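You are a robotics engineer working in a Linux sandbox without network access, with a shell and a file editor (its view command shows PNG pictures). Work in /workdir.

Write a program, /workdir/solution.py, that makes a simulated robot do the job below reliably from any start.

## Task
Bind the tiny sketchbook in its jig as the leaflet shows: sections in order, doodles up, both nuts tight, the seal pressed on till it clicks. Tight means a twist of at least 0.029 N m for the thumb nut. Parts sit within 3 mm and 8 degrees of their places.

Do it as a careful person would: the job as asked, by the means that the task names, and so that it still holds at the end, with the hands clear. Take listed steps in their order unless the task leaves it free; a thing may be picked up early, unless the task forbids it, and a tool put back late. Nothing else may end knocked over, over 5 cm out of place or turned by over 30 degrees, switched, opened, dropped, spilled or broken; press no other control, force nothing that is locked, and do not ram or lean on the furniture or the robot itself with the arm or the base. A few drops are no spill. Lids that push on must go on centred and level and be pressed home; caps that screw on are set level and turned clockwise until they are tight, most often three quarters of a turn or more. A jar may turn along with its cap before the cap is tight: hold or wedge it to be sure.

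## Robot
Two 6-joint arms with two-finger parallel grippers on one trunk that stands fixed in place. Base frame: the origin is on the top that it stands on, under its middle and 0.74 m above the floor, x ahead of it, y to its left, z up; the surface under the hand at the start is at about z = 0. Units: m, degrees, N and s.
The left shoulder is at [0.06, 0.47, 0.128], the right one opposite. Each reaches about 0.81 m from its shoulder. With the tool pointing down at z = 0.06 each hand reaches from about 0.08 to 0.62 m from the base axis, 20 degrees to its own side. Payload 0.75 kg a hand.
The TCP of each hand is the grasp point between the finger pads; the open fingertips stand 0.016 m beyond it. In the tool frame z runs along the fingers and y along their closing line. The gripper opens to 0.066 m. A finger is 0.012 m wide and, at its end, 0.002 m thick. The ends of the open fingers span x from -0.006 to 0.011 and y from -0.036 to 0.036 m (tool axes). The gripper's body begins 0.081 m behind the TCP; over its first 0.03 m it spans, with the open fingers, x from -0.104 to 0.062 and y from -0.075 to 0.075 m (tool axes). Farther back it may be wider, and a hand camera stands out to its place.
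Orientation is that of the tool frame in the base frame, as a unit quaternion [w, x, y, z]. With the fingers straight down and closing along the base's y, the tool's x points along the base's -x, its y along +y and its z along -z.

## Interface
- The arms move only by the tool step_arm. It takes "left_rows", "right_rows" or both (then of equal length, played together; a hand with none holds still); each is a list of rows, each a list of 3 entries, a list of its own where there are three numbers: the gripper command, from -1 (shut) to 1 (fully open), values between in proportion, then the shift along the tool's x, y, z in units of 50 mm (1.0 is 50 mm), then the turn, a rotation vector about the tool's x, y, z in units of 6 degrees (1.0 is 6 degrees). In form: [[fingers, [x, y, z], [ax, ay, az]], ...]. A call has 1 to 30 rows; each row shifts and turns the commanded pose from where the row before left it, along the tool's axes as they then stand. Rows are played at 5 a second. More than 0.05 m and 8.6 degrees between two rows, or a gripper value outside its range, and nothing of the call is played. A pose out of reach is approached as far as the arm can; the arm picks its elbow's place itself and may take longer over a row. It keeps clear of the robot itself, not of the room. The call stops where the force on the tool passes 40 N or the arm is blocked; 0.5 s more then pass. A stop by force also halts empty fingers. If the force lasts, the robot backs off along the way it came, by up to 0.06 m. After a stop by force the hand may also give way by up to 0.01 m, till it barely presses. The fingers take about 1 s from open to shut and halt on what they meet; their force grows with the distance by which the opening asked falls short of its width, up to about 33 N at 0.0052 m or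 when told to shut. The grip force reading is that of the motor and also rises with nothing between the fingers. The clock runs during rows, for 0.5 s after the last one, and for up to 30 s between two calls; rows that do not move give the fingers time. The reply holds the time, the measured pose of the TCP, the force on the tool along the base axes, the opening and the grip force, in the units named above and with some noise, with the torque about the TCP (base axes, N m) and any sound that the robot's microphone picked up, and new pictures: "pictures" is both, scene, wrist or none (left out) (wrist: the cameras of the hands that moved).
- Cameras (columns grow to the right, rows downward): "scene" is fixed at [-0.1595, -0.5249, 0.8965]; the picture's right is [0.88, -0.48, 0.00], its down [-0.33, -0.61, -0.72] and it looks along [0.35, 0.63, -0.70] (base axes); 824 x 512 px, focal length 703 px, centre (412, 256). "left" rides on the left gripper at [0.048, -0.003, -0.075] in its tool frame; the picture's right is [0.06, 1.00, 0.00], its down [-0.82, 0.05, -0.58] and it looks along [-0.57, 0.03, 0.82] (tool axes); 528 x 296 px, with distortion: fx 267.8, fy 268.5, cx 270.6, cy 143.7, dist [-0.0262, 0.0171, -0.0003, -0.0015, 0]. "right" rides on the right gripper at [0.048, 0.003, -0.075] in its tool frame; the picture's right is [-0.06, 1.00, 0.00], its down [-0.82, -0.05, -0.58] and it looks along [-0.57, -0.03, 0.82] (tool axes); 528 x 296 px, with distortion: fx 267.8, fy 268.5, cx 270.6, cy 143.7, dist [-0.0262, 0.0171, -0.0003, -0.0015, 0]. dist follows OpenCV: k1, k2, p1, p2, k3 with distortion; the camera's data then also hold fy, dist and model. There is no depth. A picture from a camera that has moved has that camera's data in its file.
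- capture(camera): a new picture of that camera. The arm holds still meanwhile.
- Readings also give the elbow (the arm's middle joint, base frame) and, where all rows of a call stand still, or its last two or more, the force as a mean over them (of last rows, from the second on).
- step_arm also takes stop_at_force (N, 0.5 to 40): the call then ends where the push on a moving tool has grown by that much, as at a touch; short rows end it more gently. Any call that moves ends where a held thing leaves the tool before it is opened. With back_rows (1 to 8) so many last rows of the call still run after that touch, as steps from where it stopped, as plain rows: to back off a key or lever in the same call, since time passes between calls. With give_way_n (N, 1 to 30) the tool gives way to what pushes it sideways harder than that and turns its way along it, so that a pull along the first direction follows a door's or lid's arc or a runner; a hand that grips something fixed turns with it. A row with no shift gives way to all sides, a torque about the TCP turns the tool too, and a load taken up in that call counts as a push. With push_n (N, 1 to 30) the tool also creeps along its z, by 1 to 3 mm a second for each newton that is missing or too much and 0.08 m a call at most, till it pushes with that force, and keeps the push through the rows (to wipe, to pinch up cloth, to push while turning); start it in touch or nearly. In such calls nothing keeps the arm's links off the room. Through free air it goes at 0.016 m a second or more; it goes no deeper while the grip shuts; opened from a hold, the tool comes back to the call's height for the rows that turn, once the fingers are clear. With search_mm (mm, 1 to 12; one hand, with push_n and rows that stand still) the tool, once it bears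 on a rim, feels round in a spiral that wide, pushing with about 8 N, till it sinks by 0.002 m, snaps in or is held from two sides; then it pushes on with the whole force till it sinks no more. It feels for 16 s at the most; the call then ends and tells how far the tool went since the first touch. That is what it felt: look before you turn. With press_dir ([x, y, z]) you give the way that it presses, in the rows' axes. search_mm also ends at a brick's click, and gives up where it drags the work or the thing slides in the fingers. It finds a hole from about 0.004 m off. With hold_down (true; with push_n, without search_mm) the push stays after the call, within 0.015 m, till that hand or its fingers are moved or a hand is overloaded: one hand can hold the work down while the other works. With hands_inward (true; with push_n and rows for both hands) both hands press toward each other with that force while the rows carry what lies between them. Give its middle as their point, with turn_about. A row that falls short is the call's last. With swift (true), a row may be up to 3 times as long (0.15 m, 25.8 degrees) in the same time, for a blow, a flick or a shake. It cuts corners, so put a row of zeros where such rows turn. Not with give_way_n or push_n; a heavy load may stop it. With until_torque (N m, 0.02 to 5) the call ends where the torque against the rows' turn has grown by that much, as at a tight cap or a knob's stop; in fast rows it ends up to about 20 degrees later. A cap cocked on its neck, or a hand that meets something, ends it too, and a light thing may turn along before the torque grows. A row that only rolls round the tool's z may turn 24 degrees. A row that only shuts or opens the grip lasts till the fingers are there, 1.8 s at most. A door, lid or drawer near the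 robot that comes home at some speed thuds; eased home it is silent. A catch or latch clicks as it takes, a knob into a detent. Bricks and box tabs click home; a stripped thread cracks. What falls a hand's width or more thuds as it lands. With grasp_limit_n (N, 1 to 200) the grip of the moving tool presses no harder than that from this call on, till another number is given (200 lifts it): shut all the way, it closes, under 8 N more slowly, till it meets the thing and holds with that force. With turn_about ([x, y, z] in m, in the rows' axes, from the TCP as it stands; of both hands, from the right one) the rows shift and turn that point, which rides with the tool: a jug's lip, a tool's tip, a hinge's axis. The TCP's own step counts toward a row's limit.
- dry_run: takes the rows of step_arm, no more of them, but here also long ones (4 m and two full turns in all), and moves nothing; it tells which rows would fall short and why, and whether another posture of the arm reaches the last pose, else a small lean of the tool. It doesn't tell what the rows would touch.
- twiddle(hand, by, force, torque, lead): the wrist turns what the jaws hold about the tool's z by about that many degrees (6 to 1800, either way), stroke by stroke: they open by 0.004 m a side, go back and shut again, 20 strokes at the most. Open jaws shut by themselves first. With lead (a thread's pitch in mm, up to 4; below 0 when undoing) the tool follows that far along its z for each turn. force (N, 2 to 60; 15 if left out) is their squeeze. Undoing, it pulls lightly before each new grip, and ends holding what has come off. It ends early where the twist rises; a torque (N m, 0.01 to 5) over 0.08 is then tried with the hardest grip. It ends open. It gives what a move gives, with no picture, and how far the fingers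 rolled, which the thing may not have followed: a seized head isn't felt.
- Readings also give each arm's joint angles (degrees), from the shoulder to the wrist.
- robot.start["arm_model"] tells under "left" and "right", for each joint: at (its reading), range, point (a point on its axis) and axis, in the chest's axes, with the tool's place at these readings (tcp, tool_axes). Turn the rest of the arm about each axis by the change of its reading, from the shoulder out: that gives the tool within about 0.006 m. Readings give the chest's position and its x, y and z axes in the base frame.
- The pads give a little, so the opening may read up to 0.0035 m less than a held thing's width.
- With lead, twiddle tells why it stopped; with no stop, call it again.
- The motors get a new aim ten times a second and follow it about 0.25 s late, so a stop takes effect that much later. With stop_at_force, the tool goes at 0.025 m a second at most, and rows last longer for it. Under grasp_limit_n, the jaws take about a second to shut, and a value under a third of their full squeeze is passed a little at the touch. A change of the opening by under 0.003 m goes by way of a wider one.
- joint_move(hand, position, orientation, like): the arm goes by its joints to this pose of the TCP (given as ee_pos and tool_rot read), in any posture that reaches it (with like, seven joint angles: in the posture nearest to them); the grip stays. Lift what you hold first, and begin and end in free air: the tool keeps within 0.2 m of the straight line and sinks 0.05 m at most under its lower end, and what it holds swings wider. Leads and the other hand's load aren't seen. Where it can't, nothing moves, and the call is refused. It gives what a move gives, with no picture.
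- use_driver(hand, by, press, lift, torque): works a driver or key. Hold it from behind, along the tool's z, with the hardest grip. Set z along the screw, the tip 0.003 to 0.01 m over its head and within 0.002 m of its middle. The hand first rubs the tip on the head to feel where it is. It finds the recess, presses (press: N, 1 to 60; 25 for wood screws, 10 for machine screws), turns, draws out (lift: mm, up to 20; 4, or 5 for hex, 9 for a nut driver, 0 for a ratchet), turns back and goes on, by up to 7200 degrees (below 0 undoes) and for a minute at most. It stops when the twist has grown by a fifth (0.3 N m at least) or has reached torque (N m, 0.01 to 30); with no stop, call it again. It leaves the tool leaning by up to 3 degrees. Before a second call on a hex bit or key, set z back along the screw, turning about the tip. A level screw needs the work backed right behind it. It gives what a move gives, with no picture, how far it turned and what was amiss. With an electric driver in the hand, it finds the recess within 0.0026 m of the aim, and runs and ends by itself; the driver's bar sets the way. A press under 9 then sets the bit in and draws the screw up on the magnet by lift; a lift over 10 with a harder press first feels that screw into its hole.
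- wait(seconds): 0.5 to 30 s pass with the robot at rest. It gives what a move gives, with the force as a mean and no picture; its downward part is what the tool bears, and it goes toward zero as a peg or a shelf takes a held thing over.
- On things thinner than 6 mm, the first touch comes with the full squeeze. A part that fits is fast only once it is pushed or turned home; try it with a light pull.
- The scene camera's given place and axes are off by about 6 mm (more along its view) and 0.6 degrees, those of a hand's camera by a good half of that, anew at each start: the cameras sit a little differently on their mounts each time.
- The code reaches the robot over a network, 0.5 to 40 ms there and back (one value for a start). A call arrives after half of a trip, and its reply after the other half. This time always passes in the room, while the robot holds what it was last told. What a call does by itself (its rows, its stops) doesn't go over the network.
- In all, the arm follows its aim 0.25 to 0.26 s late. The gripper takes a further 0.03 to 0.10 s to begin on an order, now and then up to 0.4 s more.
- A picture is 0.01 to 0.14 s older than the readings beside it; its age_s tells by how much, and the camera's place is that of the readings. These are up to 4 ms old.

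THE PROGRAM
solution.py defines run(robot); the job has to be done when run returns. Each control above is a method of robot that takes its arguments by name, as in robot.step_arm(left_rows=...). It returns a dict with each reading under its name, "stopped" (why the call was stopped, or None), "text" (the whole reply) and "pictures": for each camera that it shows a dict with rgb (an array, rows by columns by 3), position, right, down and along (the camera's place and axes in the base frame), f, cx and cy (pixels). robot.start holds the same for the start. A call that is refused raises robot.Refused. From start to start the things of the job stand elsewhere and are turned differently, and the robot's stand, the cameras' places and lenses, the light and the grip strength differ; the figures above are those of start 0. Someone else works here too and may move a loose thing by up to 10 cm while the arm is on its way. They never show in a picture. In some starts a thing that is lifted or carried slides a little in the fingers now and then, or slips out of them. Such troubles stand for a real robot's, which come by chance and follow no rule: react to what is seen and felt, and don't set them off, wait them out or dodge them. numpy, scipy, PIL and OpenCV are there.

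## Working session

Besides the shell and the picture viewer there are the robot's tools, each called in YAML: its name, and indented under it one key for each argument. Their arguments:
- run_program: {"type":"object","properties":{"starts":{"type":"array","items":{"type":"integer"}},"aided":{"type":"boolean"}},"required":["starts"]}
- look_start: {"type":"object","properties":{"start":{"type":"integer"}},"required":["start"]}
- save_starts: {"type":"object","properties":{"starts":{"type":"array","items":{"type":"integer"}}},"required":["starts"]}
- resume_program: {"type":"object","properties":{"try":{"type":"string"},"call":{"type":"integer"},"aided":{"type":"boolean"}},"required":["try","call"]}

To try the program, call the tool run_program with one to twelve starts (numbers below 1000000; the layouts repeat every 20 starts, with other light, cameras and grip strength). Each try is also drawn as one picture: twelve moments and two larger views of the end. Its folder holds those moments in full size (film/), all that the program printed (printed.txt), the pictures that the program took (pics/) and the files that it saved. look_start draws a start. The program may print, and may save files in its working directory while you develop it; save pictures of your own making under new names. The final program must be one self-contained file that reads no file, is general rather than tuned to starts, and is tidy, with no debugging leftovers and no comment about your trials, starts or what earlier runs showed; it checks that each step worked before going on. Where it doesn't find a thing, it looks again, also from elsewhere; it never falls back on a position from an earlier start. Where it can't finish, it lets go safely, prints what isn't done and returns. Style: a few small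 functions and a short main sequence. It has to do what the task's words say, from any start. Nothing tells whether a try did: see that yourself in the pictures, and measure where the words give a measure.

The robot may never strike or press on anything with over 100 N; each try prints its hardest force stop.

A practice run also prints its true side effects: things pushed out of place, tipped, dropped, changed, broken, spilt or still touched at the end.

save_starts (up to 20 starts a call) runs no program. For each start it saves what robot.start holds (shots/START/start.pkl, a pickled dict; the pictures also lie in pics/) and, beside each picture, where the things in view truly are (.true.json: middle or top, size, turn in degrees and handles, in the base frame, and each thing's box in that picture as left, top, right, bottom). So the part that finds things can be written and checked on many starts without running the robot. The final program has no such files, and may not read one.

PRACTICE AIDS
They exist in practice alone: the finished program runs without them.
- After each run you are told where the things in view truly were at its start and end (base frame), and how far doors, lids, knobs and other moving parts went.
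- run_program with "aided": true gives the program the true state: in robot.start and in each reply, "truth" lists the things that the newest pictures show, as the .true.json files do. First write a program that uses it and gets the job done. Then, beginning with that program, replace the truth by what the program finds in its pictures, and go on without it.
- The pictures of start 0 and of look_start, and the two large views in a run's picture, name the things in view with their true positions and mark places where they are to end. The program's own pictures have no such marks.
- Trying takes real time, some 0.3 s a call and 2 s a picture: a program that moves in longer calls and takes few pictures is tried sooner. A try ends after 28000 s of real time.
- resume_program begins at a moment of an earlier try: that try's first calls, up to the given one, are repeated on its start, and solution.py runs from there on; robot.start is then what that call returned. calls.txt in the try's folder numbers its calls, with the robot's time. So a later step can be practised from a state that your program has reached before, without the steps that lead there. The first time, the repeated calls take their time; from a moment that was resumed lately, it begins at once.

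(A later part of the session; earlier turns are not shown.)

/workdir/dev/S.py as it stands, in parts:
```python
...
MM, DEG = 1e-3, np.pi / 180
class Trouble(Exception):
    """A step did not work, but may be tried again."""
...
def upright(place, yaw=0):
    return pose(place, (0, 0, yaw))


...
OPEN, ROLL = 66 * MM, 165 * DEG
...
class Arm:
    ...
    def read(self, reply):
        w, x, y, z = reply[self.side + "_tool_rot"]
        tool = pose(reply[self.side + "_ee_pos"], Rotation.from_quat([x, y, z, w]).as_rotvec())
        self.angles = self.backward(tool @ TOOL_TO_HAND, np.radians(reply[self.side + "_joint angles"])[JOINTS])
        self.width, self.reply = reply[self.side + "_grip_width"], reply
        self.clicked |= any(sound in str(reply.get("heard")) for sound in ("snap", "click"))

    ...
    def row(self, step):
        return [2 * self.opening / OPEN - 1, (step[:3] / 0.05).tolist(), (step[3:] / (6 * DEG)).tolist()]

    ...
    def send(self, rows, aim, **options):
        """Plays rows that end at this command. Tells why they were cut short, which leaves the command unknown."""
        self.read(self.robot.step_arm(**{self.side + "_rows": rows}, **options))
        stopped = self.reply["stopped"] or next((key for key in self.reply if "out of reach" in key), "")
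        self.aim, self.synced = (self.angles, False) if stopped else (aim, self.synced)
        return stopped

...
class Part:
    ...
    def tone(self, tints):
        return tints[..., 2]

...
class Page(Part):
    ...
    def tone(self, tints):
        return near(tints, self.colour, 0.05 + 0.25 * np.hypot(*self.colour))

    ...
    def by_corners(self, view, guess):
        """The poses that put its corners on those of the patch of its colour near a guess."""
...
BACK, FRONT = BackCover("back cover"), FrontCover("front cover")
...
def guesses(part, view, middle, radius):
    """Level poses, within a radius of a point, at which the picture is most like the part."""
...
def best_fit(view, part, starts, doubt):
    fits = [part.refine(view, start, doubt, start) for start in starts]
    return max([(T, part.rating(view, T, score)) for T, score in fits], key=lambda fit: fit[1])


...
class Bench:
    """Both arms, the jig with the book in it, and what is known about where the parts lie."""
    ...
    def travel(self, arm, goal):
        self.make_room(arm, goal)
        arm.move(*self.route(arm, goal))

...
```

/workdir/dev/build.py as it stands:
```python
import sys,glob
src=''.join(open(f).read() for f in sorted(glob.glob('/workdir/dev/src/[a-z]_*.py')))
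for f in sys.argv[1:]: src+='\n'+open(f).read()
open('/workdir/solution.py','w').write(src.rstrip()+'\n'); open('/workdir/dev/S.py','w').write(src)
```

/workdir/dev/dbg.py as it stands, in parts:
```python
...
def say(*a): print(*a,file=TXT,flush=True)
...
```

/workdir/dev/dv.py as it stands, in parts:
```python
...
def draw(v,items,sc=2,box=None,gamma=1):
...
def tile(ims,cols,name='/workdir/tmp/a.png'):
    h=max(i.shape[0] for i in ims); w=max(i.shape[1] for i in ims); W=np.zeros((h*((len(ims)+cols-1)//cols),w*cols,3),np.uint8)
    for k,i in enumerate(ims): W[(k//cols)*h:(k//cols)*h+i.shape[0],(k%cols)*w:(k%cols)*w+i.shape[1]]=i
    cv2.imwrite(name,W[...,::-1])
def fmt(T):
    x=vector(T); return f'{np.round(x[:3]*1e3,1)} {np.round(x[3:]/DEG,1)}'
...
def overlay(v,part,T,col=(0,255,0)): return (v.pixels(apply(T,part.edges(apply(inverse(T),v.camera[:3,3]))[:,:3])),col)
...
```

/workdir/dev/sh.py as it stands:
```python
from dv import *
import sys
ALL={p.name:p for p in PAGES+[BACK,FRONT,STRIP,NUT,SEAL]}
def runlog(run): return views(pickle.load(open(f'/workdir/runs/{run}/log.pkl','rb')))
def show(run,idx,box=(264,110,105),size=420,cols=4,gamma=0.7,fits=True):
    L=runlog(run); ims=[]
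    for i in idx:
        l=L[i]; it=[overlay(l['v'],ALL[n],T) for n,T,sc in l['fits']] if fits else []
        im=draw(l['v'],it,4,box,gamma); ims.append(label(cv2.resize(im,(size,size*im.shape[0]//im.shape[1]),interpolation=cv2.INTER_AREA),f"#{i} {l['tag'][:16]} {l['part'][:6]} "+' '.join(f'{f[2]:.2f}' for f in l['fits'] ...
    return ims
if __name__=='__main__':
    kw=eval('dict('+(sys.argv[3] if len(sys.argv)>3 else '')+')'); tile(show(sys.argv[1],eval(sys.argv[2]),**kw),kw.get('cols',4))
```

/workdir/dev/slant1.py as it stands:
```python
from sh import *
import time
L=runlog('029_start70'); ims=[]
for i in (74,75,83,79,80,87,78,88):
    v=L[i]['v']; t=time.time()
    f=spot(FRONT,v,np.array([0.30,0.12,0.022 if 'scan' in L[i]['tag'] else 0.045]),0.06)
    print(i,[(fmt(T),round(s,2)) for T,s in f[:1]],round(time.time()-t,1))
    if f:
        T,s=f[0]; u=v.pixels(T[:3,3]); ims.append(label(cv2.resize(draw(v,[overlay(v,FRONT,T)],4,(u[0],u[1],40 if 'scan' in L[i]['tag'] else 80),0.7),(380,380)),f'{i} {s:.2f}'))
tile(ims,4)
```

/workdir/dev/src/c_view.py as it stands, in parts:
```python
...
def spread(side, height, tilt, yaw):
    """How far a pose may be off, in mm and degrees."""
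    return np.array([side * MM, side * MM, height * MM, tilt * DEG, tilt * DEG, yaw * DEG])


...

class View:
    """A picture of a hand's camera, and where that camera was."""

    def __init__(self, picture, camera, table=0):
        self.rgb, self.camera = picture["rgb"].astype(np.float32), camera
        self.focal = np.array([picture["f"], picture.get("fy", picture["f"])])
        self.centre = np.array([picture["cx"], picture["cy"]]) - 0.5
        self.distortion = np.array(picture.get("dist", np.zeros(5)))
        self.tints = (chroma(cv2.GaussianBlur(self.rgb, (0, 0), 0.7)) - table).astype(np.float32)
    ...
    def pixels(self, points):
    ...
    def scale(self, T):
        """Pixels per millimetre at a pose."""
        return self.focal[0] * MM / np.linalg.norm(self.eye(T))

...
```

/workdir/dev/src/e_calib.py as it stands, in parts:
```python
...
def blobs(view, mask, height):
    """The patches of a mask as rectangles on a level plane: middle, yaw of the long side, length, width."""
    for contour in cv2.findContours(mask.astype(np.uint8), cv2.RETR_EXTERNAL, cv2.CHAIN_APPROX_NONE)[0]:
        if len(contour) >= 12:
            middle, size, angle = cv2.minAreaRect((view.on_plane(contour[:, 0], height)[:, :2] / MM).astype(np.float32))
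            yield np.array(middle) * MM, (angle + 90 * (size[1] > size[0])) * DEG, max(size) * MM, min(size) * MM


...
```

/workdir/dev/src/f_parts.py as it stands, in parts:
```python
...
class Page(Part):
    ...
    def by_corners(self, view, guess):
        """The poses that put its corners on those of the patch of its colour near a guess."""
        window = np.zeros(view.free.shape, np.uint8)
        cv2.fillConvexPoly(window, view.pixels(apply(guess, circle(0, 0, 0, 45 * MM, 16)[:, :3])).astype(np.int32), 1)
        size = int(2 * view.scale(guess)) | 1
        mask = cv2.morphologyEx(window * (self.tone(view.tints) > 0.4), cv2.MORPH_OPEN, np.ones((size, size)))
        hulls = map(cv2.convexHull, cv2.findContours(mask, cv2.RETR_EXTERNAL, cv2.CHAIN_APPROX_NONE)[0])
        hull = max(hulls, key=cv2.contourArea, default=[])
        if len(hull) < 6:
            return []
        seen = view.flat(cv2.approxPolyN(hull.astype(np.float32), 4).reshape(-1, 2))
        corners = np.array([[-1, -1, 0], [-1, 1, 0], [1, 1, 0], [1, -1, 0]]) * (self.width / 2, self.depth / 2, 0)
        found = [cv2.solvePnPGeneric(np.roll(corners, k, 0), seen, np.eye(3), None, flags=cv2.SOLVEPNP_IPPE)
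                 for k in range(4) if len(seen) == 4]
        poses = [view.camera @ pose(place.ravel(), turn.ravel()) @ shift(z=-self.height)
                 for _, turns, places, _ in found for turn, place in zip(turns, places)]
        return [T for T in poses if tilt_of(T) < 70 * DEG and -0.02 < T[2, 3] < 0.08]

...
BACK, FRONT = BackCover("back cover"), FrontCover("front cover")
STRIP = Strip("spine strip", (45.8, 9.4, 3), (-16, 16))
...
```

View /workdir/tmp/a.png

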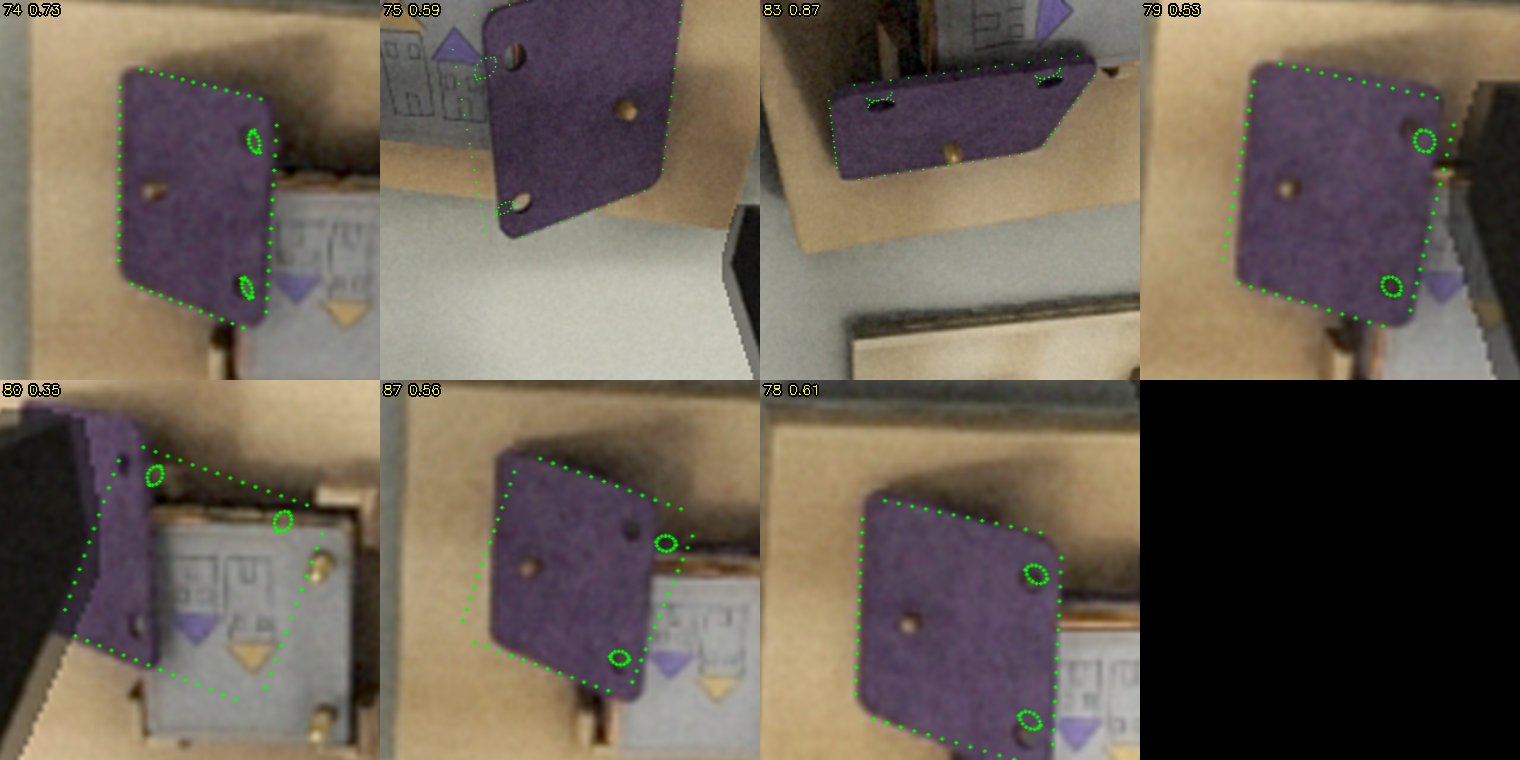

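```bash
cd /workdir/dev; cat > slant2.py <<'EOF'
from sh import *
L=runlog('029_start70'); ims=[]
for i in (74,79,87,78):
    v=L[i]['v']; g=guesses(FRONT,v,np.array([0.30,0.12,0.022]),0.06)[0]; P=FRONT.by_corners(v,g)
    print(i)
    for T in P:
        T2,s=best_fit(v,FRONT,[T],spread(10,8,8,15)); print('  ',fmt(T),'->',fmt(T2),round(s,2))
    u=v.pixels(g[:3,3]); m=FRONT.tone(v.tints); v2=View.__new__(View); v2.__dict__=dict(v.__dict__); v2.rgb=np.dstack([255*(m>0.4),255*m,255*m]).astype(np.float32)
    ims.append(cv2.resize(draw(v2,[overlay(v,FRONT,T) for T in P[:1]],4,(u[0],u[1],45),1),(380,380)))
tile(ims,4)
EOF
python slant2.py
```

```text
74
   [291.3 119.5  59.6] [ 43.9  39.3 -79.3] -> [291.5 117.4  59.2] [ 44.3  37.2 -78.9] 0.35
   [290.  118.6  65.5] [-24.6 -67.  -91.3] -> [286.4 119.   72.7] [-25.3 -68.4 -94.4] 0.3
   [298.6 118.8  34.2] [  -3.1   65.7 -166.7] -> [297.3 117.1  39.6] [  -5.    67.2 -164.2] 0.3
   [297.5 117.7  38.5] [-46.1  65.8 149. ] -> [293.9 117.6  48. ] [-51.3  66.4 144. ] 0.29
   [291.3 119.5  59.6] [ 40.  -44.6  86.1] -> [291.4 117.5  59.2] [ 36.9 -46.1  86.9] 0.31
   [290.  118.6  65.5] [-63.3  23.3  68.6] -> [289.7 118.7  65.4] [-64.2  20.9  64.3] 0.31
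   [298.6 118.8  34.2] [43.   2.   0.8] -> [298.4 116.9  35.7] [40.8  1.7  0.1] 0.73
   [297.5 117.7  38.5] [-46.3 -32.4 -11.2] -> [294.7 117.   45. ] [-47.8 -35.4 -13.1] 0.32
79
   [289.2 111.2  79.5] [ 41.3  43.8 -74.7] -> [290.8 113.   71.4] [ 39.6  38.4 -81.8] 0.3
   [292.9 114.9  64.3] [ -15.    58.  -163.2] -> [294.2 116.   58.6] [ -21.3   49.9 -171.3] 0.29
   [292.7 114.3  65.1] [-50.5  22.5 167. ] -> [292.  114.2  63.7] [-59.7  24.7 164.2] 0.23
   [289.2 111.2  79.5] [ 45.5 -42.8  89.8] -> [290.7 113.   72.7] [ 38.7 -38.6  85.7] 0.31
   [292.9 114.9  64.3] [39.  10.1  6.2] -> [293.  114.8  67. ] [30.3 19.3 -1.1] 0.29
   [292.7 114.3  65.1] [-14.9 -33.4  -4.2] -> [293.6 114.5  59.5] [-17.3 -33.9  -1.7] 0.25
87
78
   [286.7 110.7  63.1] [ 14.1 -48.3 -94.5] -> [287.8 110.   62. ] [  7.3 -50.2 -96.1] 0.25
   [283.3 108.9  69.5] [ 47.9  37.  -69.9] -> [285.9 108.4  65.2] [ 49.8  44.  -71.8] 0.26
   [291.6 114.2  52.6] [-74.2   7.9 154.3] -> [291.5 112.8  53.1] [-72.5  12.4 148.7] 0.26
   [288.7 112.7  58.3] [  -5.8   58.4 -159.9] -> [289.5 112.1  58.4] [ -16.4   54.8 -170.2] 0.23
   [286.7 110.7  63.1] [-46.1 -13.5  75.6] -> [289.  109.9  60.1] [-41.2  -2.9  73.3] 0.3
   [283.3 108.9  69.5] [ 39.2 -50.8  94. ] -> [287.4 108.5  61.6] [ 43.1 -52.9  86.2] 0.35
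   [291.6 114.2  52.6] [ -5.5 -51.3  -8.9] -> [294.8 114.4  46.9] [ -6.3 -47.7 -13.4] 0.3
   [288.7 112.7  58.3] [40.   4.   9.9] -> [290.1 112.9  56.7] [32.3 11.   1.4] 0.34
```

View /workdir/tmp/a.png

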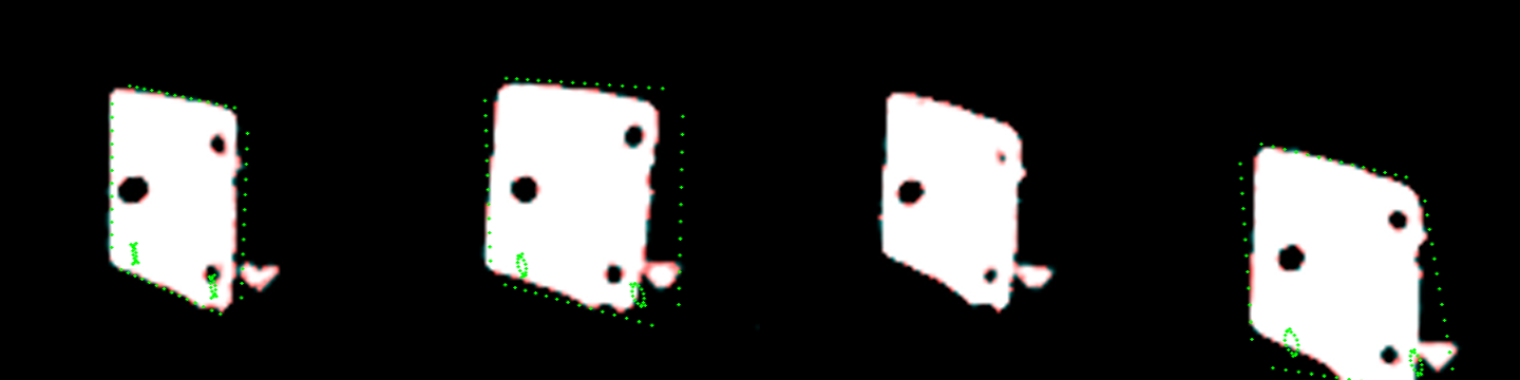

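```bash
cd /workdir/dev; python - <<'EOF'
def sub(f,a,b):
    p='/workdir/dev/src/'+f; s=open(p).read(); assert s.count(a)==1,(f,a,s.count(a)); open(p,'w').write(s.replace(a,b))
sub('f_parts.py','''        size = int(2 * view.scale(guess)) | 1
        mask = cv2.morphologyEx(window * (self.tone(view.tints) > 0.4), cv2.MORPH_OPEN, np.ones((size, size)))
        hulls = map(cv2.convexHull, cv2.findContours(mask, cv2.RETR_EXTERNAL, cv2.CHAIN_APPROX_NONE)[0])
        hull = max(hulls, key=cv2.contourArea, default=[])
''','''        mask = cv2.drawContours(0 * window, outlines(window * (self.tone(view.tints) > 0.5)), -1, 1, cv2.FILLED)
        brush = cv2.getStructuringElement(cv2.MORPH_ELLIPSE, [int(8 * view.scale(guess)) | 1] * 2)
        hull = max(map(cv2.convexHull, outlines(cv2.morphologyEx(mask, cv2.MORPH_OPEN, brush))),
                   key=cv2.contourArea, default=[])
''')
sub('e_calib.py','cv2.findContours(mask.astype(np.uint8), cv2.RETR_EXTERNAL, cv2.CHAIN_APPROX_NONE)[0]','outlines(mask)')
sub('c_view.py','''class View:''','''def outlines(mask):
    return cv2.findContours(mask.astype(np.uint8), cv2.RETR_EXTERNAL, cv2.CHAIN_APPROX_NONE)[0]


class View:''')
EOF
python build.py; python slant1.py; cat > drop.py <<'EOF'
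# practice only: each part is let fall once or twice on its way into the book
import random
RNG=random.Random(); DROPS={}
_fetch=Bench.fetch
def _drop(b,part):
    _fetch(b,part)
    n=DROPS.get(part.name,0)
    if n>=1 or part is BACK and False: return
    DROPS[part.name]=n+1; RNG.seed(int(b.jig[0,3]*1e7)+len(part.name)*7+len(b.stack))
    arm=b.left
    if part.round or part is STRIP: x,y=RNG.uniform(-70,30),RNG.uniform(-80,40)
    else:
        a=RNG.uniform(np.pi/2,3*np.pi/2); r=RNG.uniform(12,45); x,y=r*np.cos(a),r*np.sin(a)
    b.travel(arm,b.jig@upright((x*MM,y*MM,0.078),RNG.uniform(-20,20)*DEG))
    arm.opening=OPEN; arm.send([arm.row(np.zeros(6))]*6,arm.aim); arm.span=0.02 if arm.width>0.03 else 0.05
    say('DROPPED',part.name,round(x),round(y))
    raise Trouble(f'DROP at {x:.0f} {y:.0f}')
Bench.fetch=_drop
EOF
python build.py dbg.py drop.py; python -c "import S"
```

```text
74 [('[298.5 116.8  35. ] [40.9  1.3  0.4]', np.float64(0.6))] 1.3
75 [('[298.3 117.9  38.1] [41.6  0.2  1. ]', np.float64(0.77))] 1.2
83 [('[298.4 119.2  38. ] [42.4  0.5  1. ]', np.float64(0.82))] 0.5
79 [('[297.6 116.7  40. ] [43.9  2.3  1.7]', np.float64(0.75))] 0.5
80 [('[299.1 115.9  29.2] [50.5 -4.8  3.9]', np.float64(0.36))] 0.5
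87 [('[297.3 116.2  40.2] [42.8  2.5  1.6]', np.float64(0.64))] 0.6
78 [('[293.4 112.6  49.6] [47.2  4.4  1. ]', np.float64(0.67))] 0.9
88 [] 0.1
```

```bash
cd /workdir/dev; python - <<'EOF'
s=open('drop.py').read()
s=s.replace('''    if n>=1 or part is BACK and False: return
    DROPS[part.name]=n+1; RNG.seed(int(b.jig[0,3]*1e7)+len(part.name)*7+len(b.stack))
''','''    if n>=1: return
    DROPS[part.name]=n+1; RNG.seed(int(b.jig[0,3]*1e7)+len(part.name)*7+len(b.stack)*131)
    if RNG.random()>(0.25 if part is BACK else 0.4 if isinstance(part,Page) else 0.7): return
''')
open('drop.py','w').write(s)
EOF
python build.py dbg.py drop.py; python -c "import S"; cp -r src src_bak8
```

```text
(no output)
```

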